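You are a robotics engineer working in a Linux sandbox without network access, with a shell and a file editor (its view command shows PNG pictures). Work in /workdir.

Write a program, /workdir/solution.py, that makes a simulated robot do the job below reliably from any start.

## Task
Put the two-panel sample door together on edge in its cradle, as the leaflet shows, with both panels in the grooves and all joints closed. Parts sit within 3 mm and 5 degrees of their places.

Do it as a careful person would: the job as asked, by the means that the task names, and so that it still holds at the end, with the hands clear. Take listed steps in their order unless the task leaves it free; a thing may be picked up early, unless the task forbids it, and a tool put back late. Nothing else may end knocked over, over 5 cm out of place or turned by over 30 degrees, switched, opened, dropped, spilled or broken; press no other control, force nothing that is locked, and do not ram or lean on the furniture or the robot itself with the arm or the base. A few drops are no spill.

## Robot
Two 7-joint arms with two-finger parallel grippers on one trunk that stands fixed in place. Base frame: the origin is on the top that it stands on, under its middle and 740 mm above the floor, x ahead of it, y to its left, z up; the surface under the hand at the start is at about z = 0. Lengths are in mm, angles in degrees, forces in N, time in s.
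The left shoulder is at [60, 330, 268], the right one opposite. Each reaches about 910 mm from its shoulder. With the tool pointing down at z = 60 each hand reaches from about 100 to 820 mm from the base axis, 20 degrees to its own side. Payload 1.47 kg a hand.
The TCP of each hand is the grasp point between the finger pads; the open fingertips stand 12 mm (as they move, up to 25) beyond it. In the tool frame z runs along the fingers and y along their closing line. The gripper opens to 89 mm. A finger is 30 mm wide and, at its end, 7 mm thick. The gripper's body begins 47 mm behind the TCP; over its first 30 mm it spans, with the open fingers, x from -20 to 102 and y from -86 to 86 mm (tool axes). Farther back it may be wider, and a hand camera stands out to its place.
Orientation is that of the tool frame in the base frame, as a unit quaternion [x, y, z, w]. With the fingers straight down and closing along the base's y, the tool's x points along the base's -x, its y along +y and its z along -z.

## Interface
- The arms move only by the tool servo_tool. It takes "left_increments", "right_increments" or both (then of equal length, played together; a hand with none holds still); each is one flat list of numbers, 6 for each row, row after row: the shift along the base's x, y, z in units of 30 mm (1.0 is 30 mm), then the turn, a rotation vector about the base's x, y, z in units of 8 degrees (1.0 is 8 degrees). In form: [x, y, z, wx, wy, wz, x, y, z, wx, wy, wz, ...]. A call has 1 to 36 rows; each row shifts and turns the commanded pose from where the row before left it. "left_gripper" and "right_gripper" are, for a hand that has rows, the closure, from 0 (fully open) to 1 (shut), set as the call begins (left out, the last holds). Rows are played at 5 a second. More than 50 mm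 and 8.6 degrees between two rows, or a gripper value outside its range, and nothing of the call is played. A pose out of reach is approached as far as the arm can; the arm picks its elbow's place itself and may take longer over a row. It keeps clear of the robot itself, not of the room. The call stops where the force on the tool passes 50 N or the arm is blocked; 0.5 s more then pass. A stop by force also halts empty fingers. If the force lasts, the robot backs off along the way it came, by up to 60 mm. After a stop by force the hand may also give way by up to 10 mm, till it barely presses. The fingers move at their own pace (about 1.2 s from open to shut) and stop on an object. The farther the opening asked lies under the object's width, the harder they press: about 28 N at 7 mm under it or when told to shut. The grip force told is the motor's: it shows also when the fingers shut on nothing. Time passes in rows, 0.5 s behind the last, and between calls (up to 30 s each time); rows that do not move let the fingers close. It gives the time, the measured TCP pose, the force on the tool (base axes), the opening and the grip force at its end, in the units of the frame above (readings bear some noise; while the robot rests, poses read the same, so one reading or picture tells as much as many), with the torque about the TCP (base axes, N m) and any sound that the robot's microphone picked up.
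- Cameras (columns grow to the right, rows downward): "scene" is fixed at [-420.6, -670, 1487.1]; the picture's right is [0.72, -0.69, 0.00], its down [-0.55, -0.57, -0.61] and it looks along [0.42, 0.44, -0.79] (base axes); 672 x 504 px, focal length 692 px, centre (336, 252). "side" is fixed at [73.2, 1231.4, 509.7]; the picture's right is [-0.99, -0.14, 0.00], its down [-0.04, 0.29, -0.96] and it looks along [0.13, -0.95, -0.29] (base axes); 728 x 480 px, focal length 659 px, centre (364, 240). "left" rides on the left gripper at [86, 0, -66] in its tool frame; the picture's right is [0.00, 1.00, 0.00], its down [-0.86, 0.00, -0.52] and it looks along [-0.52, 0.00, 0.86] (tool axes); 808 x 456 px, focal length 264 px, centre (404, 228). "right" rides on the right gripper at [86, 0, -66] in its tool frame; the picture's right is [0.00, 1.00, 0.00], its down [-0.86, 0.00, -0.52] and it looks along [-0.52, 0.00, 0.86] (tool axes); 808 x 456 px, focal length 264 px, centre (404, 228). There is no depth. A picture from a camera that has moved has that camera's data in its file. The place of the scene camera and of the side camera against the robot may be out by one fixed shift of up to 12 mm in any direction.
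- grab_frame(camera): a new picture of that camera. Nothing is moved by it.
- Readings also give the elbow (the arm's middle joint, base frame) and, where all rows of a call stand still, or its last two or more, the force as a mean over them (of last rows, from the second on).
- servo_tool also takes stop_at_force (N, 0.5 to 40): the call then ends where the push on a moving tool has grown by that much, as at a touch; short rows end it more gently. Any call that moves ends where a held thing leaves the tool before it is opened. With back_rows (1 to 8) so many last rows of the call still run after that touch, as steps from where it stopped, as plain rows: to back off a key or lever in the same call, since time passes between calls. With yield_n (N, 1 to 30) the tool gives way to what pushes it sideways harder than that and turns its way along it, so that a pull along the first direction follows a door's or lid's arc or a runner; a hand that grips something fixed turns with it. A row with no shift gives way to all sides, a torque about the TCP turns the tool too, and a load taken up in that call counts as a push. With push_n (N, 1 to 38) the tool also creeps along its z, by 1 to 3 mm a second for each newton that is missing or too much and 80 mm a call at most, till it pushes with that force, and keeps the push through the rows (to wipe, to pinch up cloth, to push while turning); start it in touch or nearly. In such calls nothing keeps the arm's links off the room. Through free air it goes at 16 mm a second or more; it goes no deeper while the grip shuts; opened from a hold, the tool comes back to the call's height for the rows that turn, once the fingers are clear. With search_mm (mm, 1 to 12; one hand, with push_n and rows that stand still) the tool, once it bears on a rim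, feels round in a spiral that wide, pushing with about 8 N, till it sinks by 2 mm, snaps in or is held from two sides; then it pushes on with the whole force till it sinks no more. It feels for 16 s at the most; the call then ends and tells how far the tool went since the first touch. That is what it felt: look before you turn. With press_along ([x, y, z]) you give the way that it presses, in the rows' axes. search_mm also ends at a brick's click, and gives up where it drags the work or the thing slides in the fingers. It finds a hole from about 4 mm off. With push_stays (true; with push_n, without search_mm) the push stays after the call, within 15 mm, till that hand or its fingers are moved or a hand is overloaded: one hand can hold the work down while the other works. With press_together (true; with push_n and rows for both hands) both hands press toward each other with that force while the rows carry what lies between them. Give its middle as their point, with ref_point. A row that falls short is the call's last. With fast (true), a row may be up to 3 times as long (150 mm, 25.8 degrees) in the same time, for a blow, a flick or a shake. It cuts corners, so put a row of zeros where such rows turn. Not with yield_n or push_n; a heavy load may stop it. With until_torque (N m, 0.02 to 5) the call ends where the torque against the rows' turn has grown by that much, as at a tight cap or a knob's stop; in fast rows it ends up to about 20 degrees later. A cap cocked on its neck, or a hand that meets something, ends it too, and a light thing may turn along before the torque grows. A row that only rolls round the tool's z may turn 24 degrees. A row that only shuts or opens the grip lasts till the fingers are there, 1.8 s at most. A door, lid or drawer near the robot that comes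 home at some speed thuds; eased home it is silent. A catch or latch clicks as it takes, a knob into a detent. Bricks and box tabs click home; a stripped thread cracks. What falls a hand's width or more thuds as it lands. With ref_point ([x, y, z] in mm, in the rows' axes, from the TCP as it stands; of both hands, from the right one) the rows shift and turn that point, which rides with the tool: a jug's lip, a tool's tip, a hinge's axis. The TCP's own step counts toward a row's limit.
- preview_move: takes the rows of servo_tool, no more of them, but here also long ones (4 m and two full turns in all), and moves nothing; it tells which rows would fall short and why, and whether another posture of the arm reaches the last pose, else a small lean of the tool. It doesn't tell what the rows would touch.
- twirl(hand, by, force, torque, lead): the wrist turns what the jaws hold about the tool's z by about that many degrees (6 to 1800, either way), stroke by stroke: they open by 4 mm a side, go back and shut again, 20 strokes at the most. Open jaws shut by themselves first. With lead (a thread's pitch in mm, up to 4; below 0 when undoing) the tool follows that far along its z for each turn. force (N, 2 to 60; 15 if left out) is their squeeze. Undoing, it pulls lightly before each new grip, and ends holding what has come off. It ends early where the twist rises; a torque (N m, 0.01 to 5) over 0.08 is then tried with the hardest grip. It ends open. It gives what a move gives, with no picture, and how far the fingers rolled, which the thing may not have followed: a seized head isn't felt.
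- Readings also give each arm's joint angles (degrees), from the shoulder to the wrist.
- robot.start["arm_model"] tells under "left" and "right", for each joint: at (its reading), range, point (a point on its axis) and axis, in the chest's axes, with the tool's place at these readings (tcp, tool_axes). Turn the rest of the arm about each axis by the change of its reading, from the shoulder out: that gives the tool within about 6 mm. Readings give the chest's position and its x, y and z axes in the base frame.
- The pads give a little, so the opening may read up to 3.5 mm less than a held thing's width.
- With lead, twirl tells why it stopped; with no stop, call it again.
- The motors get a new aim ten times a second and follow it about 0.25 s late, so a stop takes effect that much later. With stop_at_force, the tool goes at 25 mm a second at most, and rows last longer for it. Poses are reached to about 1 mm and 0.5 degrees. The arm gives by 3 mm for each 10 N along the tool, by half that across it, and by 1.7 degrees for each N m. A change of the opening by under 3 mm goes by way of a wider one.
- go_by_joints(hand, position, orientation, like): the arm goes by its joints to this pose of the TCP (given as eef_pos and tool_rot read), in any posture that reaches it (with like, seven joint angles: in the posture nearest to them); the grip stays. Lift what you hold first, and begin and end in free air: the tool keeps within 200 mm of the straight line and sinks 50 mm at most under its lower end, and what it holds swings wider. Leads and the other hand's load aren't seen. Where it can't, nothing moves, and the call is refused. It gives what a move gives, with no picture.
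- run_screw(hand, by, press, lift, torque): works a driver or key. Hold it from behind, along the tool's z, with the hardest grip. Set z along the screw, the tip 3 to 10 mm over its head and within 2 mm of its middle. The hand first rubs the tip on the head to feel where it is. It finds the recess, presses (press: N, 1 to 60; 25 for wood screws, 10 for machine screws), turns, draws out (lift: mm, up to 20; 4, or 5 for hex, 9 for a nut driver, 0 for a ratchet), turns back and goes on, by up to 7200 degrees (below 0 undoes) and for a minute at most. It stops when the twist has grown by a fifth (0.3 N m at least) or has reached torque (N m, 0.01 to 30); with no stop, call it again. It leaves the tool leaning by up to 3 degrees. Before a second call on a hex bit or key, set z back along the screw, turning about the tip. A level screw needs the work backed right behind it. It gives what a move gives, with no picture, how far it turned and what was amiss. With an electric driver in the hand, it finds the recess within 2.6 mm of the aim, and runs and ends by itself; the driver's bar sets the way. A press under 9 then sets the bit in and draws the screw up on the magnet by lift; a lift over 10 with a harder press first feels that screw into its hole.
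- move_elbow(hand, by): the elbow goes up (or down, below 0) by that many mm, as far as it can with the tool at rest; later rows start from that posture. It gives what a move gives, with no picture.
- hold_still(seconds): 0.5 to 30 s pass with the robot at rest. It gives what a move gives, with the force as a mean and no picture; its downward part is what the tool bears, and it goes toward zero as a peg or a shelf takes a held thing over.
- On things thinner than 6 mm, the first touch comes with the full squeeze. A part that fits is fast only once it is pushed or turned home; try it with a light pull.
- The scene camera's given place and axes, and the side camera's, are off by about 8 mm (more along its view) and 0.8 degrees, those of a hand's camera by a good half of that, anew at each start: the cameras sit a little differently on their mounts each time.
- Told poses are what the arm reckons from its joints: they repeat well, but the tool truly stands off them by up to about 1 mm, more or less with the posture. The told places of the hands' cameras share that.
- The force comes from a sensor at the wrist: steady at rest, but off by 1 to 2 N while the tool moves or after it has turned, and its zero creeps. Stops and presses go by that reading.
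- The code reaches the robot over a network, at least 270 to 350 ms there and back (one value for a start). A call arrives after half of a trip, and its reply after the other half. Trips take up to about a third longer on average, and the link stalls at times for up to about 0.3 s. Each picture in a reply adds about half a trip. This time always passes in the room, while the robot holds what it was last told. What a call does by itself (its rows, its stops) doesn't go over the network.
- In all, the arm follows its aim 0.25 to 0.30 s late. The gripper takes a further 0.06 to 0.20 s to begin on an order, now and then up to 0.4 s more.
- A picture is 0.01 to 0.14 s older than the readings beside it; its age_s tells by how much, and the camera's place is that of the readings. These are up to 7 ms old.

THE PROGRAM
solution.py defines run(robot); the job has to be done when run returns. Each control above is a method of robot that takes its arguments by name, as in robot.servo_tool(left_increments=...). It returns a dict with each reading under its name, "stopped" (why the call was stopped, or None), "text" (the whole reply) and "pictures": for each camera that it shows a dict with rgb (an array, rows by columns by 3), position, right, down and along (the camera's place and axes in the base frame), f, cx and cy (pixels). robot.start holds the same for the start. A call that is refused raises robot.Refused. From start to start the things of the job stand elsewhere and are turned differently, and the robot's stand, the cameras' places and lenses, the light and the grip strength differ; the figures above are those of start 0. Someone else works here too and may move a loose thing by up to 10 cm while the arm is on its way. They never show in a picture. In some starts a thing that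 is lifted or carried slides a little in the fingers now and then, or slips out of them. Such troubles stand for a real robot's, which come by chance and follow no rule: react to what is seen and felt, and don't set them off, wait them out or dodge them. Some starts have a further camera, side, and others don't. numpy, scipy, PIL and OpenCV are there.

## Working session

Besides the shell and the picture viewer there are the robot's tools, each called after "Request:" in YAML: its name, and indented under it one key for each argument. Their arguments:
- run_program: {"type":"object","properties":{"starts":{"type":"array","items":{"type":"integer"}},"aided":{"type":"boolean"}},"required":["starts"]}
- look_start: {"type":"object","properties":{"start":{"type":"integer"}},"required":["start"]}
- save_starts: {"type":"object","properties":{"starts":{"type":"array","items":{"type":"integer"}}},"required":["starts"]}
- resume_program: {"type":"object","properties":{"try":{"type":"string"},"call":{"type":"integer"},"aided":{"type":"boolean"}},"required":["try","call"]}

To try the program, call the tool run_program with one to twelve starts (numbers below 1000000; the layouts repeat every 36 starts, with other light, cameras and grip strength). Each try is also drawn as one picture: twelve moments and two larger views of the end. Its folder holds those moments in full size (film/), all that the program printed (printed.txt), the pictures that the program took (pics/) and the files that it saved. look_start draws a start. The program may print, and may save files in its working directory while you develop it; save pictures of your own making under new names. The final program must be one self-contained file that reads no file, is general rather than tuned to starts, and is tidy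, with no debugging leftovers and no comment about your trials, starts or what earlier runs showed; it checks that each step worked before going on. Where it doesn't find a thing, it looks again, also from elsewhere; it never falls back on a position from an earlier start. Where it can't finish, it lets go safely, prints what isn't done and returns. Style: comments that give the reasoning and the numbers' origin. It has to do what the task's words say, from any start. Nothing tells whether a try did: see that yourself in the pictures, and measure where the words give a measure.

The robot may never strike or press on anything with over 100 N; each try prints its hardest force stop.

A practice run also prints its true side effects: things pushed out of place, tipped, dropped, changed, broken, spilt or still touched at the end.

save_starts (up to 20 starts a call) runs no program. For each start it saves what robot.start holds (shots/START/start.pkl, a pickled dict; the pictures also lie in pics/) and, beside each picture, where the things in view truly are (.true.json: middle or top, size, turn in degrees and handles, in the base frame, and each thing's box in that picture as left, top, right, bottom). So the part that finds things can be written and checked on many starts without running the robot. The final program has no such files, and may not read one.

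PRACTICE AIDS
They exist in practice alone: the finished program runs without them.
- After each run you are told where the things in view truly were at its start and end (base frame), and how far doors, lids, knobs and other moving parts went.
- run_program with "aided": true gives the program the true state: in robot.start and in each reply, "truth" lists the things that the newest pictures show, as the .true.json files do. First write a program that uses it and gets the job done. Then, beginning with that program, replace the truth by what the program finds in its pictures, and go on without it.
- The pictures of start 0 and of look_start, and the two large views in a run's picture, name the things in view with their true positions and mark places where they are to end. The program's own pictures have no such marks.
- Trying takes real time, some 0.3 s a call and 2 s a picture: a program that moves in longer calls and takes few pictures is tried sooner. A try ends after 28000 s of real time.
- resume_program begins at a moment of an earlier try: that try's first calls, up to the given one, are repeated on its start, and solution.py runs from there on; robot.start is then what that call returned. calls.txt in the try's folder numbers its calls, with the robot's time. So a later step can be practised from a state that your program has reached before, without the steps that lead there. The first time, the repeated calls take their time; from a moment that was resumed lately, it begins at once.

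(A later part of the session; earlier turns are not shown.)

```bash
            break
        pick, place = part.pose @ grasp, end @ grasp
        for hand, planner in planners.items():
            planner.tool_balls = hand_balls(opening)
            first = planner.stroke([raised(pick, LIFT), pick])
            second = first and planner.stroke([shifted(place, rise * EZ), place], first[1])
            if second and (best is None or cost + first[0] + second[0] < best.cost):
                best = Transfer(cost + first[0] + second[0], hand, grasp, width, end, rise,
                                Stroke(opening, first[1]), Stroke(release, second[1]))
    return best


def lies_over(upper, lower):
    """Whether one body would be in the way if another were lifted."""
    for by in (4, 8, 12, 18, 25, 35, 50):
        relative = inverse(upper.pose) @ shifted(lower.pose, by * EZ)
        if (upper.shape.holds(carry(relative, lower.shape.points), -1.5).any()
                or lower.shape.holds(carry(inverse(relative), upper.shape.points), -1.5).any()):
            return True
    return False
E
cat > src/7_job.py <<'E'
# ----------------------------------------------------------------------------------------------
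# The job.
# ----------------------------------------------------------------------------------------------

# A place in the door: the part's pose in the cradle's frame, and how far above that it first
# meets anything. They are listed in the leaflet's order.
Seat = namedtuple("Seat", "name shape pose travel")
STILE_TOP = CRADLE_FLOOR + 2 * HALF_WIDE
RAIL_HEIGHT, PANEL_HEIGHT = STILE_TOP + SHOULDER, STILE_TOP - GROOVE_DEPTH + HALF_PANEL[2]
TENON = TENON_TIP - SHOULDER
PANEL_TRAVEL = GROOVE_DEPTH + SHOULDER + TENON_TIP
SEATS = [
    Seat("bottom stile", STILE, pose((STILE_TOP - HALF_WIDE) * EZ), CHEEK_TOP - CRADLE_FLOOR),
    Seat("middle rail", TWIN_RAIL, pose(RAIL_HEIGHT * EZ), TENON),
    Seat("right end rail", END_RAIL, pose((0, -RAIL_PITCH, RAIL_HEIGHT)), TENON),
    Seat("left end rail", END_RAIL, pose((0, RAIL_PITCH, RAIL_HEIGHT), turn(EZ, 180)), TENON),
    Seat("left panel", PANEL, pose((0, RAIL_PITCH / 2, PANEL_HEIGHT)), PANEL_TRAVEL),
    Seat("right panel", PANEL, pose((0, -RAIL_PITCH / 2, PANEL_HEIGHT)), PANEL_TRAVEL),
    Seat("top stile", STILE, pose((RAIL_HEIGHT + SHOULDER + HALF_WIDE) * EZ, turn(EY, 180)), TENON)]
HOVER, ARRIVAL = 12, 45     # heights above first contact for measuring, and for the arm's arrival


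def misfit(part, goal):
    """How far a part is from a goal pose, or from a half turn of it that is as good."""
    return min((apart(part.pose, goal @ twin) for twin in part.shape.twins),
               key=lambda entry: entry[1])


class Job:
    def __init__(self, robot):
        self.bench = Bench(robot)

    def goal(self, seat):
        return self.bench.cradle.pose @ seat.pose

    def occupant(self, seat):
        """The part that sits in a seat, within the task's 3 mm and 5 degrees."""
        for part in self.bench.having(seat.shape):
            distance, angle = misfit(part, self.goal(seat))
            if distance < 2.6 and angle < 4:
                return part
        return None

    def seated(self):
        return [part for part in map(self.occupant, SEATS) if part]

    def loose(self):
        seated = self.seated()
        return [part for part in self.bench.parts() if part not in seated]

    def uppermost(self, part):
        """The part itself, or the top one of those that lie on it."""
        for _ in SEATS:
            over = [other for other in self.loose() if other is not part
                    and lies_over(other, part) and not lies_over(part, other)]
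            if not over:
                break
            part = over[0]
        return part

    def advance(self, seat):
        """Do the next thing toward filling a seat."""
        bench = self.bench
        if bench.having(RAIL):
            bench.tell_rails_apart()
        candidates = [part for part in self.loose() if part.shape is seat.shape]
        if not candidates:
            raise Lost(bench.cradle.place)
        # The groove of the right stile already points the right way.
        candidates.sort(key=lambda part: (self.uppermost(part) is not part)
                        - 2 * (part.shape is STILE) * part.pose[2, 2] * seat.pose[2, 2])
        wanted = candidates[0]
        in_cradle = [part for part in self.loose() if part is not wanted and
                     (np.abs(carry(inverse(bench.cradle.pose), part.points())[:, :2])
                      < (HALF_THICK + 8, STILE_END + 8)).all(1).any()]
        part = self.uppermost((in_cradle + [wanted])[0])
        log("== advance", seat.name, NAMES[part.shape], part.place, "wanted" if part is wanted else "in the way", "t", bench.state["t"])  # DEV
        bench.inspect(part)
        plan = part is wanted and plan_transfer(bench, part, self.goal(seat), seat.travel + ARRIVAL)
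        if plan:
            self.pick(part, plan)
            self.insert(part, plan, seat)
        else:
            plan = self.plan_aside(part, seat if part is wanted else None)
            self.pick(part, plan)
            self.set_down(part, plan)

    def resting_poses(self, part):
        """Poses of a part on free stretches of the table, the handiest first."""
        bench = self.bench
        if part.shape is STILE and abs(part.pose[2, 2]) > 0.5:
            rest = pose(HALF_WIDE * EZ, turn(EY, 180 * (part.pose[2, 2] < 0)))
        else:
            rest = pose(part.shape.high[0] * EZ, turn(EY, 90))
        low, high = bench.extent
        spots = grid(np.arange(150, high[0], 40), np.arange(low[1], high[1], 40), [0])
        poses = pose(spots[:, None], turn(EZ, np.arange(0, 360, 45))).reshape(-1, 4, 4) @ rest
        balls = moved(poses, part_balls(part.shape))
        robot = np.concatenate([MAST_BALLS[:4]] + [hand.arm.column[:1] for hand in bench.hands])
        gaps = np.min([bench.room([part]).gap(balls, table=False), ball_gap(balls, robot) - 60,
                       (balls[..., :2] - low).min((1, 2)) - 30,
                       (high - balls[..., :2]).min((1, 2)) - 30], 0)
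        reach = np.min([np.abs(length(poses[:, :2, 3] - hand.arm.shoulder[:2]) - 400)
                        for hand in bench.hands], 0)
        costs = (reach / 150 + length(poses[:, :3, 3] - part.place) / 300 - gaps / 20
                 + bench.random.random(len(poses)) / 2)
        return poses[gaps > 25][np.argsort(costs[gaps > 25])]

    def plan_aside(self, part, seat):
        """A transfer to a free place, from which the part can go to its seat if one is given."""
        start = part.pose
        for where in self.resting_poses(part)[:40]:
            plan = plan_transfer(self.bench, part, where, LIFT)
            if plan and seat:
                part.pose = plan.goal
                onward = plan_transfer(self.bench, part, self.goal(seat), seat.travel + ARRIVAL)
                part.pose, plan = start, onward and plan
            if plan:
                return plan
        raise Trouble("a part lies where no grasp gets it")

    def confirm(self, hand, part):
        """Make sure by one picture that nobody has moved the part."""
        view = hand.snap()
        trial = Body(part.shape, part.pose)
        others = [body for body in self.bench.bodies if body is not part]
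        fit([view], {trial: np.array([1, 1, 1, 0.3, 0.3, 0.3]) / 3}, others, (6, 4, 3, 2))
        shown, expected = support([view], trial, others)
        log("  confirm", round(shown), expected, difference(part.pose, trial.pose))  # DEV
        if expected > 20 and (shown < 0.4 * expected or apart(part.pose, trial.pose)[0] > 4):
            self.bench.bodies.remove(part)
            raise Lost(part.place)

    def pick(self, part, plan):
        hand, tool = plan.hand, part.pose @ plan.grasp
        log("  pick", hand.name, "cost", plan.cost, "tcp", plan.grasp[:3, 3], "z", plan.grasp[:3, 2], "width", plan.width, plan.pick.opening, plan.place.opening)  # DEV
        hand.other.park()
        hand.open_to(plan.pick.opening)
        hand.travel(plan.pick.joints)
        self.confirm(hand, part)
        if hand.slide(tool, 5, stop_at_force=8) and apart(hand.tool, tool)[0] > 3:
            raise Trouble("the fingers met something on their way down")
        self.confirm(hand, part)
        hand.open_to(plan.width - 12)
        if not -5 < hand.opening - plan.width < 2:
            raise Trouble("the fingers didn't close on the part")
        hand.held, hand.grip = part, inverse(hand.tool) @ part.pose
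        hand.grip[1, 3] = 0     # the fingers centre it
        for other in self.loose():
            if other is not part and lies_over(other, part):
                # One's tenon is caught in the other's groove: draw them apart first.
                away = unit((part.place - other.place) * (1, 1, 0))
                hand.slide(shifted(hand.aim, 14 * away + 0.5 * EZ), 4, stop_at_force=8)
        if hand.slide(raised(hand.aim, LIFT), 10):
            raise Trouble("the part didn't come up freely")
        self.check_hold(hand, plan.width)

    def check_hold(self, hand, width):
        if not -5 < hand.opening - width < 2 or hand.opening < 1.5:
            raise Trouble("the part has slipped out of the fingers")

    def measure_held(self, hand, watched):
        """Find the held part in fresh pictures, and against the cradle where that shows."""
        bench, part = self.bench, hand.held
        views = [hand.snap()] + ([hand.other.snap()] if watched else [])
        part.pose = hand.tool @ hand.grip
        # The pads leave it three ways to slide: along their faces, and about their normal.
        closing = np.abs(hand.grip[1, :3])
        spread = np.r_[np.where(closing > 0.5, 0.4, 6), np.where(closing > 0.5, 6, 0.3)]
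        others = [body for body in bench.bodies if body is not part]
        seen = find_near(views, part.shape, part.pose, others, spread, inverse(hand.grip)[:3, 3])
        if seen is None:
            raise Trouble("the held part doesn't show where it should")
        part.pose = seen.pose
        left = fit(views, {part: spread}, bench.bodies, (3, 2, 1.5, 1.5), anchors=[bench.cradle])
        log("  held", len(views), "moved", difference(hand.tool @ hand.grip, part.pose), "share", seen.share, "left", left[part], *[v.tweak for v in views])  # DEV
        hand.grip = inverse(hand.tool) @ part.pose

    def bring_watcher(self, hand, goal):
        """Send the other hand's camera to see the held part along the pads' normal, which is
        how a slide shows best. Returns whether it found a place."""
        way = hand.arm.follow(hand.joints, goal @ inverse(hand.grip))
        postures = [hand.joints] + ([] if way is None else list(way[::-3]))
        target = ((hand.tool @ hand.grip)[:3, 3] + goal[:3, 3]) / 2 - 30 * EZ
        target[2] = max(target[2], 50)
        ways = [bearing(azimuth, up) for azimuth in range(0, 360, 15) for up in (15, 30, 45)]
        eyes = [(3 - 3 * abs(way @ hand.tool[:3, 1]) + distance / 150, target + distance * way)
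                for way in ways for distance in (250, 320, 400, 500)]
        vantage = hand.other.vantage(target, eyes, hand.other.planner(postures))
        if vantage:
            hand.other.travel(vantage[1])
        log("  watcher", vantage and vantage[0], (hand.other.tool @ hand.other.camera.mount)[:3, 3] - target)  # DEV
        return vantage is not None

    def insert(self, part, plan, seat):
        bench, hand = self.bench, plan.hand
        hand.travel(plan.place.joints)
        watched = self.bring_watcher(hand, plan.goal)
        hover = shifted(plan.goal, (seat.travel + HOVER) * EZ)
        hand.slide(hover @ inverse(hand.grip), 5, stop_at_force=6)
        for attempt in range(8):
            self.check_hold(hand, plan.width)
            self.measure_held(hand, watched)
            distance, angle = apart(part.pose, hover)
            hand.slide(hover @ inverse(hand.grip), 4)
            if distance > 5 or angle > 2:
                continue
            home = plan.goal @ inverse(hand.grip)
            hand.slide(shifted(home, -4 * EZ), 2.5, stop_at_force=10)
            log("  inserted", difference(home, hand.tool))  # DEV
            if hand.tool[2, 3] - home[2, 3] < 1.5:
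                break
            hand.slide(hover @ inverse(hand.grip), 8)
        else:
            raise Trouble(f"the {seat.name} doesn't go in")
        self.release(hand, plan.place.opening, plan.goal)
        views = [hand.snap()] + ([hand.other.snap()] if watched else [])
        fit(views, {part: LOOSE / 10}, bench.bodies, (4, 3, 2, 1.5), anchors=[bench.cradle])
        log("  seated", difference(plan.goal, part.pose), support(views, part, bench.bodies))  # DEV

    def release(self, hand, opening, where):
        hand.open_to(opening)
        hand.held.pose, hand.held = where, None
        hand.slide(raised(hand.aim, LIFT), 12)

    def set_down(self, part, plan):
        hand = plan.hand
        hand.travel(plan.place.joints)
        self.check_hold(hand, plan.width)
        self.measure_held(hand, False)
        home = plan.goal @ inverse(hand.grip)
        hand.slide(shifted(home, 25 * EZ), 10)
        hand.slide(shifted(home, -2 * EZ), 2.5, stop_at_force=5)
        self.release(hand, plan.place.opening, plan.goal)

    def run(self):
        bench = self.bench
        bench.survey()
        bench.search([])
        for _ in range(14):
            seat = next((seat for seat in SEATS if not self.occupant(seat)), None)
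            if seat is None:
                break
            try:
                self.advance(seat)
            except Lost as lost:
                log("LOST", lost.place)  # DEV
                for hand in bench.hands:
                    if hand.tool[2, 3] < 200:
                        hand.slide(raised(hand.aim, LIFT), 12)
                bench.search([lost.place])
        for hand in bench.hands:
            hand.park()


def run(robot):
    robot = Spy(robot)  # DEV
    try:
        Job(robot).run()
    except Trouble as trouble:
        print(trouble)
        log("TROUBLE", trouble)
E
cat >> src/9_dev.py <<'E'
_SEEN = {}


class Spy:
    def __init__(self, robot):
        self.robot, self.start, self.Refused, self.count = robot, robot.start, robot.Refused, 0
        record("start", robot.start, {h: {k: v for k, v in robot.start["pictures"][h].items() if k != "rgb"} for h in ("left", "right")})

    def __getattr__(self, name):
        def call(**arguments):
            reply = getattr(self.robot, name)(**arguments)
            self.count += 1
            _LOG["call"], _LOG["t"] = self.count, reply.get("t", _LOG.get("t", 0))
            if name == "grab_frame":
                _LOG["pic"] = _LOG.get("pic", -1) + 1
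                record("truth", _LOG["pic"], reply.get("truth"))
            return reply
        return call


def watch(bench, control):
    extra = {k: v for k, v in bench.state.items() if "sound" in k or "hear" in k}
    if extra or bench.state["stopped"]:
        log("    text", extra, bench.state["text"][:260].replace("\n", " "))
E
python3 - <<'E'
import re
s=open('/workdir/src/9_dev.py').read()
s=s.replace('''"[%4d %4d] %s\\n" % (time.time() - _T0, time.process_time(), text)''','''"[c%d p%d t%d u%d] %s\\n" % (_LOG.get("call", 0), _LOG.get("pic", -1), _LOG.get("t", 0), time.process_time(), " ".join(text.split()))''')
open('/workdir/src/9_dev.py','w').write(s)
s=open('/workdir/src/1_geometry.py').read()
s=s.replace("from functools import cached_property","from collections import namedtuple\nfrom functools import cache, cached_property")
s=s.replace("at -y and at +y\n","at -y and at +y\n        self.looks = 0\n")
open('/workdir/src/1_geometry.py','w').write(s)
s=open('/workdir/src/3_arm.py').read()
s=s.replace("def gap(self, balls, enough=60):","def gap(self, balls, enough=60, table=True):").replace("gaps = np.minimum(centres[:, 2] - radii, enough)","gaps = np.minimum(centres[:, 2] - radii + (0 if table else np.inf), enough)")
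s=s.replace('''        for to_box, half in self.boxes:
''','''        middle, size = (centres.max(0) + centres.min(0)) / 2, np.ptp(centres, axis=0) / 2
        for to_box, half in self.boxes:
            clear = np.abs(carry(to_box, middle[None])[0]) - half - np.abs(to_box[:3, :3]) @ size
            if clear.max() > enough + radii.max():
                continue
''')
open('/workdir/src/3_arm.py','w').write(s)
E
python3 build.py; cat > t5.py <<'E'
from data import *
import lib
from multiprocessing import Pool
SH={v:k for k,v in NAMES.items()}
class R:
    Refused=Exception
def setup(s):
    r=R(); r.start=pickle.load(open(f'shots/{s}/start.pkl','rb')); job=Job(r); b=job.bench
    cams,views,_=load(survey_dir(s)); F,E=pickle.load(open(f'meas/found{s}.pkl','rb')); T=truth(s)
    for h in cams: cams[h].error=E[h]; cams[h].table_warmth=np.median([np.percentile(v.warmth,15) for v in views if v.hand==h])
    b.bodies=[Body(SH[n],p) for n,p in F if n!='panel']; b.cradle=b.bodies[0]; b.cradle.pose=pose(b.cradle.place)
    b.bodies+=[Body(PANEL,pose(t['centre'])) for t in T if 'primed' in t['name']]
    for p in b.having(RAIL): p.shape=TWIN_RAIL if 'twin' in min(T,key=lambda t:length(t['centre']-p.place))['name'] else END_RAIL
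    b.overview=views; b.fence_in()
    return job
def one(s):
    job=setup(s); b=job.bench; t0=time.time()
    o='%2d %s'%(s,(b.extent-b.cradle.place[:2]).ravel().round())
    for seat in SEATS:
        c=[p for p in job.loose() if p.shape is seat.shape]
        if not c: continue
        p=min(c,key=lambda p:-(p.shape is STILE)*p.pose[2,2]*seat.pose[2,2])
        u=job.uppermost(p); o+=' |'
        try:
            if u is not p:
                pl=job.plan_aside(u,None); u.pose=pl.goal; o+=' clear'
            pl=plan_transfer(b,p,job.goal(seat),seat.travel+ARRIVAL)
            if not pl:
                pl=job.plan_aside(p,seat); p.pose=pl.goal; o+=' VIA'
                pl=plan_transfer(b,p,job.goal(seat),seat.travel+ARRIVAL)
            o+=' %s%.1f %d/%d@%d'%(pl.hand.name[0],pl.cost,np.degrees(np.arccos(-(p.pose@pl.grasp)[2,2])),np.degrees(np.arccos(-(pl.goal@pl.grasp)[2,2]))+.5,pl.grasp[1 if p.shape in (STILE,PANEL) else 2,3])
        except Trouble as e: o+=' FAIL%s'%p.place.round()
        p.pose=job.goal(seat)
    return o+' %ds'%(time.time()-t0)
if __name__=='__main__':
  with Pool(2) as p:
    for r in p.imap(one,[int(a) for a in sys.argv[1:]] or range(36)): print(r,flush=True)
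E
timeout 550 python3 t5.py 0 1 2 3 4 5
```

```text
 0 [-380. -570.  400.  590.] | r1.2 14/15@6 | clear l3.1 29/60@-1 | l3.7 29/60@-1 | l1.5 0/0@-56 | l1.3 15/15@-2 | r1.0 0/0@-18 | l0.7 0/0@0 14s
 1 [-380. -570.  400.  590.] | l2.6 15/15@6 | l3.6 45/45@-6 | l4.1 45/45@-6 | l4.3 30/60@-1 | l1.3 15/15@-2 | r1.0 0/0@-18 | l0.9 0/0@0 13s
 2 [-380. -570.  400.  590.] | r1.2 14/15@6 | FAIL[520. 118.   9.] | FAIL[484.  39.  20.] | l3.2 44/45@7 | l1.6 15/15@-2 | r1.1 0/0@-18 | l0.5 0/0@0 64s
 3 [-380. -570.  400.  600.] | l0.5 0/0@0 | l3.3 29/60@-1 | l4.8 44/45@-6 | l4.7 44/45@-6 | l1.5 15/15@-2 | r1.1 0/0@-18 | l0.6 0/0@0 14s
 4 [-380. -570.  400.  600.] | r0.7 14/15@-6 | l3.7 44/45@6 | VIA r3.9 30/60@-1 | r5.2 30/60@1 | r2.0 15/15@-15 | r1.1 0/0@18 | l2.0 15/15@6 18s
 5 [-380. -570.  400.  600.] | r0.8 0/0@0 | l3.7 44/45@6 | r4.1 45/45@6 | r4.5 45/45@6 | l2.5 29/30@3 | r1.0 0/0@-18 | l0.4 0/0@0 11s
```

Request:
run_program:
  starts: [1,3,5]
  aided: true

```text
start 1: the program ran to its end; ended at 224 s after 106 calls; force stops 0; side effects: sd stile1 is still touched; picture: runs/010_start1/film.png
truly, at the start (base frame, mm): grooved door stile middle [202.0, 429.0, 23.0], turned 101.0 degrees; grooved door stile middle [167.0, -55.0, 23.0], turned -92.0 degrees; door end rail middle [473.0, 235.0, 10.0], turned 52.0 degrees; twin-grooved door rail middle [166.0, 197.0, 10.0], turned 87.0 degrees; door end rail middle [514.0, 119.0, 10.0], turned -135.0 degrees; small primed panel middle [320.0, -250.0, 78.0], turned -90.0 degrees; small primed panel middle [390.0, -250.0, 78.0], turned -90.0 degrees; leaflet middle [562.0, -274.0, 133.0], turned -84.0 degrees
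truly, at the end (base frame, mm): grooved door stile middle [431.0, 364.0, 255.0], turned 92.0 degrees; grooved door stile middle [167.0, -55.0, 23.0], turned -92.0 degrees; door end rail middle [473.0, 235.0, 10.0], turned 52.0 degrees; twin-grooved door rail middle [166.0, 197.0, 10.0], turned 87.0 degrees; door end rail middle [514.0, 119.0, 10.0], turned -135.0 degrees; small primed panel middle [320.0, -250.0, 78.0], turned -90.0 degrees; small primed panel middle [390.0, -250.0, 78.0], turned -90.0 degrees; thick washer middle [240.0, -695.0, 24.0], turned -90.0 degrees; thick washer middle [240.0, -745.0, 24.0], turned -90.0 degrees
go_by_joints was refused: it found no way there; nothing moved

start 3: the program ran to its end; ended at 367 s after 174 calls; force stops 0; side effects: none; picture: runs/010_start3/film.png
truly, at the start (base frame, mm): grooved door stile middle [474.0, 148.0, 23.0], turned -118.0 degrees; grooved door stile middle [195.0, -136.0, 23.0], turned -98.0 degrees; door end rail middle [161.0, 120.0, 10.0], turned -82.0 degrees; twin-grooved door rail middle [400.0, 505.0, 10.0], turned -40.0 degrees; door end rail middle [210.0, 305.0, 10.0], turned 168.0 degrees; small primed panel middle [320.0, -300.0, 78.0], turned -90.0 degrees; small primed panel middle [390.0, -300.0, 78.0], turned -90.0 degrees; leaflet middle [556.0, -238.0, 133.0], turned -93.0 degrees
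truly, at the end (base frame, mm): grooved door stile middle [325.0, 20.0, 35.0], turned 90.0 degrees; grooved door stile middle [195.0, -136.0, 23.0], turned -98.0 degrees; door end rail middle [161.0, 120.0, 10.0], turned -82.0 degrees; twin-grooved door rail middle [419.0, 483.0, 10.0], turned -13.0 degrees; door end rail middle [210.0, 305.0, 10.0], turned 168.0 degrees; small primed panel middle [320.0, -300.0, 78.0], turned -90.0 degrees; small primed panel middle [390.0, -300.0, 78.0], turned -90.0 degrees; thick washer middle [240.0, -745.0, 24.0], turned -90.0 degrees
the left arm didn't arrive (stopped (left hand): the held thing left the tool; the commanded pose is now the measured one)

start 5: the program ran to its end; ended at 161 s after 76 calls; force stops 0; side effects: none; picture: runs/010_start5/film.png
truly, at the start (base frame, mm): grooved door stile middle [361.0, 195.0, 23.0], turned -8.0 degrees; grooved door stile middle [213.0, -148.0, 23.0], turned -81.0 degrees; door end rail middle [114.0, 166.0, 10.0], turned 117.0 degrees; twin-grooved door rail middle [609.0, 238.0, 10.0], turned 26.0 degrees; door end rail middle [427.0, 32.0, 10.0], turned 7.0 degrees; small primed panel middle [321.0, -350.0, 78.0], turned -90.0 degrees; small primed panel middle [390.0, -350.0, 78.0], turned -90.0 degrees; leaflet middle [559.0, -359.0, 133.0], turned -90.0 degrees
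truly, at the end (base frame, mm): grooved door stile middle [361.0, 195.0, 23.0], turned -8.0 degrees; grooved door stile middle [213.0, -148.0, 23.0], turned -81.0 degrees; door end rail middle [114.0, 166.0, 10.0], turned 117.0 degrees; twin-grooved door rail middle [609.0, 238.0, 10.0], turned 26.0 degrees; door end rail middle [427.0, 32.0, 10.0], turned 7.0 degrees; small primed panel middle [321.0, -350.0, 78.0], turned -90.0 degrees; small primed panel middle [390.0, -350.0, 78.0], turned -90.0 degrees
go_by_joints was refused: it found no way there; nothing moved
```

```bash
cd /workdir && ls && wc -l src/*.py && for s in 1 3 5; do echo "== $s"; tail -n 25 runs/010_start$s/log.txt | cut -c1-260; done
```

```text
base.py
build.py
data.py
expl.py
kin.py
lib.py
meas
mont.py
pics
runs
shots
solution.py
src
start0
t1.py
t2.py
t3.py
t4.py
t5.py
v
x_survey.py
  259 src/1_geometry.py
  479 src/2_vision.py
  283 src/3_arm.py
  139 src/4_robot.py
  238 src/5_bench.py
  100 src/6_grasp.py
  262 src/7_job.py
   53 src/9_dev.py
 1813 total
== 1
[c77 p21 t165 u25] recheck rail 2 [472.02 233.63 8.95] (array([ 0.48, -0.24, 1.06, -0.63, 0.41, 0.04]), np.float64(0.85))
[c78 p21 t168 u25] leg left [278. 53. 140.] [-45. 32. 98. 133. -23. 69. -6.] off 0 of 2 open 88.80
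[c79 p21 t170 u25] leg left [208. 147. 96.] [-35. 40. 91. 140. -32. 87. -56.] off 0 of 2 open 88.80
[c82 p22 t175 u26] leg left [252. 157. 109.] [-34. 17. 83. 136. -19. 82. -4.] off 2 of 3 open 88.80
[c83 p22 t177 u26] leg left [324. 293. 158.] [-42. -17. 43. 141. 16. 79. 64.] off 2 of 3 open 88.80
[c84 p22 t180 u26] leg left [217. 276. 127.] [-32. -31. 18. 164. 30. 82. 108.] off 1 of 3 open 88.80
[c86 p23 t181 u27] recheck rail 2 [165.45 196.22 9.39] (array([ 0.38, 0.32, 0.76, -0.58, -0.09, 0.1 ]), np.float64(0.84))
[c86 p23 t181 u27] grooves (array([513., 118., 10.]), array([ 1. , -0.08])) (array([473., 233., 10.]), array([-0.37, 1. ])) (array([166., 197., 10.]), array([1., 1.]))
[c86 p23 t181 u27] == advance bottom stile stile [201.82 427.77 22.38] wanted t 181.30
[c87 p23 t184 u27] leg left [276. 403. 144.] [-36. -18. 30. 149. -7. 76. 44.] off 1 of 1 open 88.80
[c90 p24 t190 u29] leg left [153. 472. 160.] [-57. -40. 32. 162. -8. 80. 43.] off 2 of 2 open 88.80
[c91 p24 t193 u29] leg left [104. 492. 108.] [-101. -8. -12. 157. 25. 81. 136.] off 2 of 2 open 88.80
[c93 p25 t194 u29] recheck stile 2 [201.82 427.77 22.38] (array([ 0.17, -0.29, 0.85, 0.01, -0.08, 0.04]), np.float64(0.93))
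[c93 p25 t194 u34] pick left cost 2.67 tcp [ 0. -6.47 16.95] z [ 0. 0.26 -0.97] width 19.00 43.00 43.00
[c94 p25 t202 u34] open_to 43.00 -> 42.30 grip 0.1 F [-1.3 0.4 1.4]
[c95 p25 t205 u34] leg left [ 89. 856. 133.] [-117. 9. 26. 132. 69. 25. 53.] off 4 of 2 open 42.30
[c96 p25 t207 u34] leg left [ 70. 918. 225.] [-134. 26. 65. 108. 112. -31. -31.] off 1 of 2 open 42.30
[c97 p25 t209 u34] leg left [201. 434. 110.] [-141. 45. 110. 153. 146. -55. -79.] off 3 of 2 open 42.30
[c99 p26 t211 u34] confirm 374 398 [ 0.89 0.41 -0.34 0.03 0.05 0.07]
[c100 p26 t215 u34] slide left [ -0. -0. -70. -0. -0. -0.] left [ 0.3 0.1 0.1 0.2 -0. 0.3] F [ 0.4 -0.2 -0.3] open 42.30
[c102 p27 t217 u34] confirm 220 391 [ 0.67 0.18 -0.25 0.02 0.01 0.21]
[c103 p27 t219 u34] open_to 7.00 -> 18.80 grip 27.7 F [-0.1 0.1 0. ]
[c104 p27 t221 u34] slide left [ 0. 0. 70. 0. 0. 0.] left [ 0. -0.3 -0.2 0.2 0. 0.1] F [ 0.3 -0.1 -1.3] open 18.80
[c105 p27 t223 u34] leg left [424. 359. 272.] [-121. 19. 145. 130. 133. -55. -52.] off 8 of 4 open 18.80
[c105 p27 t223 u34] TROUBLE go_by_joints was refused: it found no way there; nothing moved
== 3
[c148 p35 t316 u40] slide left [-0.2 -1.3 2.8 -0.4 0.1 0. ] left [-0.2 -0.6 0.2 0.1 -0. -0.1] F [ 0.1 0.1 -1.4] open 18.80
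[c149 p35 t321 u40] text {} t: 321.0 left_eef_pos: [325.4, 18.4, 51.5] left_tool_rot: [-0.707, 0.707, -0.002, -0.003] left_wrist_force: [0.0, -0.3, 0.9] left_torque: [0.38, -0.03, -0.02] left_opening: 18.8 left_grip_force: 27.9 left_joint angles: [45.3, 7.4, 4
[c149 p35 t321 u40] slide left [ 0. 0. -40. 0. 0. 0.] left [-0.5 -0. -3.9 0.1 -0. 0. ] F [ 0. -0.3 0.9] open 18.80 stopped in row 17 (left hand): the force on the tool changed by as much as was asked; the commanded pose now lies on the row's line, as far along
[c149 p35 t321 u40] inserted [ 0.45 0.02 -0.13 -0.06 0.04 -0.02]
[c150 p35 t322 u40] open_to 43.00 -> 43.10 grip 0.0 F [0. 0.1 0.3]
[c151 p35 t324 u40] slide left [ 0.1 -0. 70. 0. 0. 0. ] left [ 0.3 -0.2 -0.8 -0. -0. -0.1] F [0. 0.2 0.1] open 43.10
[c155 p37 t327 u40] seated [ 0.02 -0.1 -0.11 0.01 0.43 0.03] (np.float64(744.3169896036344), 786)
[c155 p37 t327 u40] == advance middle rail twin [399.94 505.62 10.08] wanted t 327.80
[c156 p37 t331 u41] leg right [228. 170. 683.] [18. 9. 52. 50. 18. 86. 42.] off 2 of 2 open 88.70
[c157 p37 t333 u41] leg right [ 507. -294. 537.] [-29. -10. 26. 80. 9. 93. 21.] off 0 of 2 open 88.70
[c158 p37 t336 u41] leg right [ 137. -619. 437.] [-75. -30. 0. 110. 0. 100. 0.] off 3 of 2 open 88.70
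[c159 p37 t339 u41] leg left [387. 540. 112.] [-15. -0. -29. 139. 31. 51. 92.] off 8 of 1 open 43.10
[c162 p38 t345 u41] leg left [429. 494. 114.] [ 28. 12. -45. 127. -9. 61. -60.] off 3 of 1 open 43.10
[c164 p39 t347 u42] recheck twin 2 [399.94 505.62 10.08] (array([-0.14, -0.12, -0.08, 0.19, 0.21, 0.05]), np.float64(0.81))
[c164 p39 t347 u43] pick left cost 3.28 tcp [21.82 0. 1.32] z [-0.87 0. -0.5 ] width 45.00 69.00 69.00
[c165 p39 t351 u43] open_to 69.00 -> 69.20 grip 0.1 F [-0.1 0. 0.3]
[c166 p39 t353 u43] leg left [401. 506. 102.] [-56. 18. 25. 118. 2. 74. 19.] off 2 of 1 open 69.20
[c168 p40 t355 u43] confirm 109 113 [-0.39 0.19 -0.16 -0.04 0.03 -0.02]
[c169 p40 t359 u43] slide left [ -0.1 0.1 -70. -0. -0. -0. ] left [ 0.1 0.2 -0.3 -0.2 -0. 0.2] F [-0.2 -0.1 0.2] open 69.20
[c171 p41 t360 u43] confirm 150 179 [-0.65 -0.12 -0.44 -0.07 0.05 -0.04]
[c172 p41 t363 u43] open_to 33.00 -> 44.80 grip 28.7 F [0.2 0. 0.1]
[c173 p41 t365 u43] slide left [ 0.1 -0.1 70. 0. 0. 0. ] left [-0.4 0.1 -0.2 -0.2 0.1 0.3] F [0.1 0.4 0.1] open 42.80
[c174 p41 t366 u43] text {} t: 366.4 left_eef_pos: [401.1, 506.3, 101.7] left_tool_rot: [0.876, 0.409, -0.233, 0.108] left_wrist_force: [0.1, -0.1, 0.0] left_torque: [0.01, 0.01, 0.0] left_opening: 33.2 left_grip_force: 0.0 left_joint angles: [-52.7, 17.3, 21.
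[c174 p41 t366 u43] leg left [347. 20. 189.] [ 7. 38. 31. 88. 17. 107. -141.] off 159 of 1 open 33.20 stopped (left hand): the held thing left the tool; the commanded pose is now the measured one
[c174 p41 t366 u43] TROUBLE the left arm didn't arrive (stopped (left hand): the held thing left the tool; the commanded pose is now the measured one)
== 5
[c27 p6 t51 u1] leg right [ 415. -530. 383.] [-50. -7. 6. 101. 24. 97. -72.] off 3 of 1 open 89.00
[c30 p7 t55 u1] leg right [ 334. -327. 378.] [ -29. -30. 10. 119. 21. 105. -140.] off 3 of 1 open 89.00
[c33 p8 t62 u1] leg right [ 458. -149. 395.] [-16. -9. 40. 97. -2. 89. 52.] off 3 of 1 open 89.00
[c36 p9 t69 u1] leg right [294. -49. 391.] [ 3. -18. 34. 104. 15. 100. -144.] off 4 of 1 open 89.00
[c39 p10 t74 u1] leg right [353. 102. 376.] [ 22. -11. 30. 110. 10. 56. -12.] off 3 of 1 open 89.00
[c41 p11 t76 u4] calibrated 768 3469 [-2.62 -3.33 -4.15 0.21 -0.06 -0.32] [ 2.13 0.29 3.74 -0.23 0.23 -0.24]
[c42 p11 t100 u21] leg right [281. -50. 158.] [ -6. -47. 62. 153. 45. 50. 148.] off 0 of 1 open 89.00
[c45 p12 t105 u21] leg right [369. -37. 159.] [ 12. 3. 28. 124. 8. 62. 60.] off 4 of 1 open 89.00
[c48 p13 t110 u21] leg right [334. 22. 157.] [ 32. 13. 24. 113. -9. 71. -60.] off 2 of 1 open 89.00
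[c51 p14 t115 u22] leg right [ 450. -416. 310.] [-22. -9. 13. 111. -5. 86. -30.] off 2 of 1 open 89.00
[c52 p14 t117 u22] leg right [ 137. -619. 437.] [-75. -30. 0. 110. 0. 100. 0.] off 3 of 1 open 89.00
[c53 p14 t119 u22] leg left [440. 293. 337.] [-40. -37. 38. 128. 17. 71. 73.] off 1 of 1 open 89.00
[c54 p14 t122 u22] leg left [258. -18. 149.] [ -7. -45. 77. 146. 34. 42. 144.] off 0 of 1 open 89.00
[c57 p15 t126 u22] leg left [ 270. -104. 192.] [-25. -12. 82. 127. 32. 49. 102.] off 1 of 2 open 89.00
[c58 p15 t130 u22] leg left [306. -72. 157.] [-71. -14. 131. 117. -0. 60. -32.] off 6 of 2 open 89.00
[c61 p16 t134 u22] leg left [386. 47. 131.] [-55. 38. 84. 135. 0. 44. -28.] off 0 of 1 open 89.00
[c63 p17 t135 u23] surveyed [array([-1.89, -2.52, -5.06, 0.23, -0.12, -0.36]), array([ 2.24, 0.27, 3.48, -0.26, 0.21, -0.27])] [[ -55.92 -598.87] [ 724.08 571.13]] ('cradle', array([324.4, -29.4, -0. ])) ('leaflet', array([ 461. , -358.3, 0. ])) ('block', arra
[c64 p17 t140 u23] leg left [393. -6. 106.] [ -61. -27. 115. 128. -8. 41. -144.] off 0 of 1 open 89.00
[c67 p18 t144 u23] leg left [443. 7. 223.] [-43. 3. 84. 120. -4. 52. -72.] off 4 of 1 open 89.00
[c68 p18 t147 u23] leg left [460. 70. 106.] [-24. 33. 52. 112. 1. 62. -0.] off 1 of 1 open 89.00
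[c70 p19 t148 u23] recheck rail 2 [426.1 31.98 9.21] (array([ 0.27, -0.06, 0.81, -0.02, 0.71, 0.03]), np.float64(0.88))
[c71 p19 t151 u23] leg left [174. -3. 171.] [ 3. -10. 66. 129. 9. 74. -36.] off 2 of 2 open 89.00
[c72 p19 t153 u23] leg left [187. 137. 84.] [ -1. 10. 47. 140. 5. 77. -88.] off 1 of 2 open 89.00
[c75 p20 t160 u26] leg left [189. 83. 336.] [ 48. -25. 19. 121. -5. 100. -119.] off 0 of 3 open 89.00
[c75 p20 t160 u26] TROUBLE go_by_joints was refused: it found no way there; nothing moved
```

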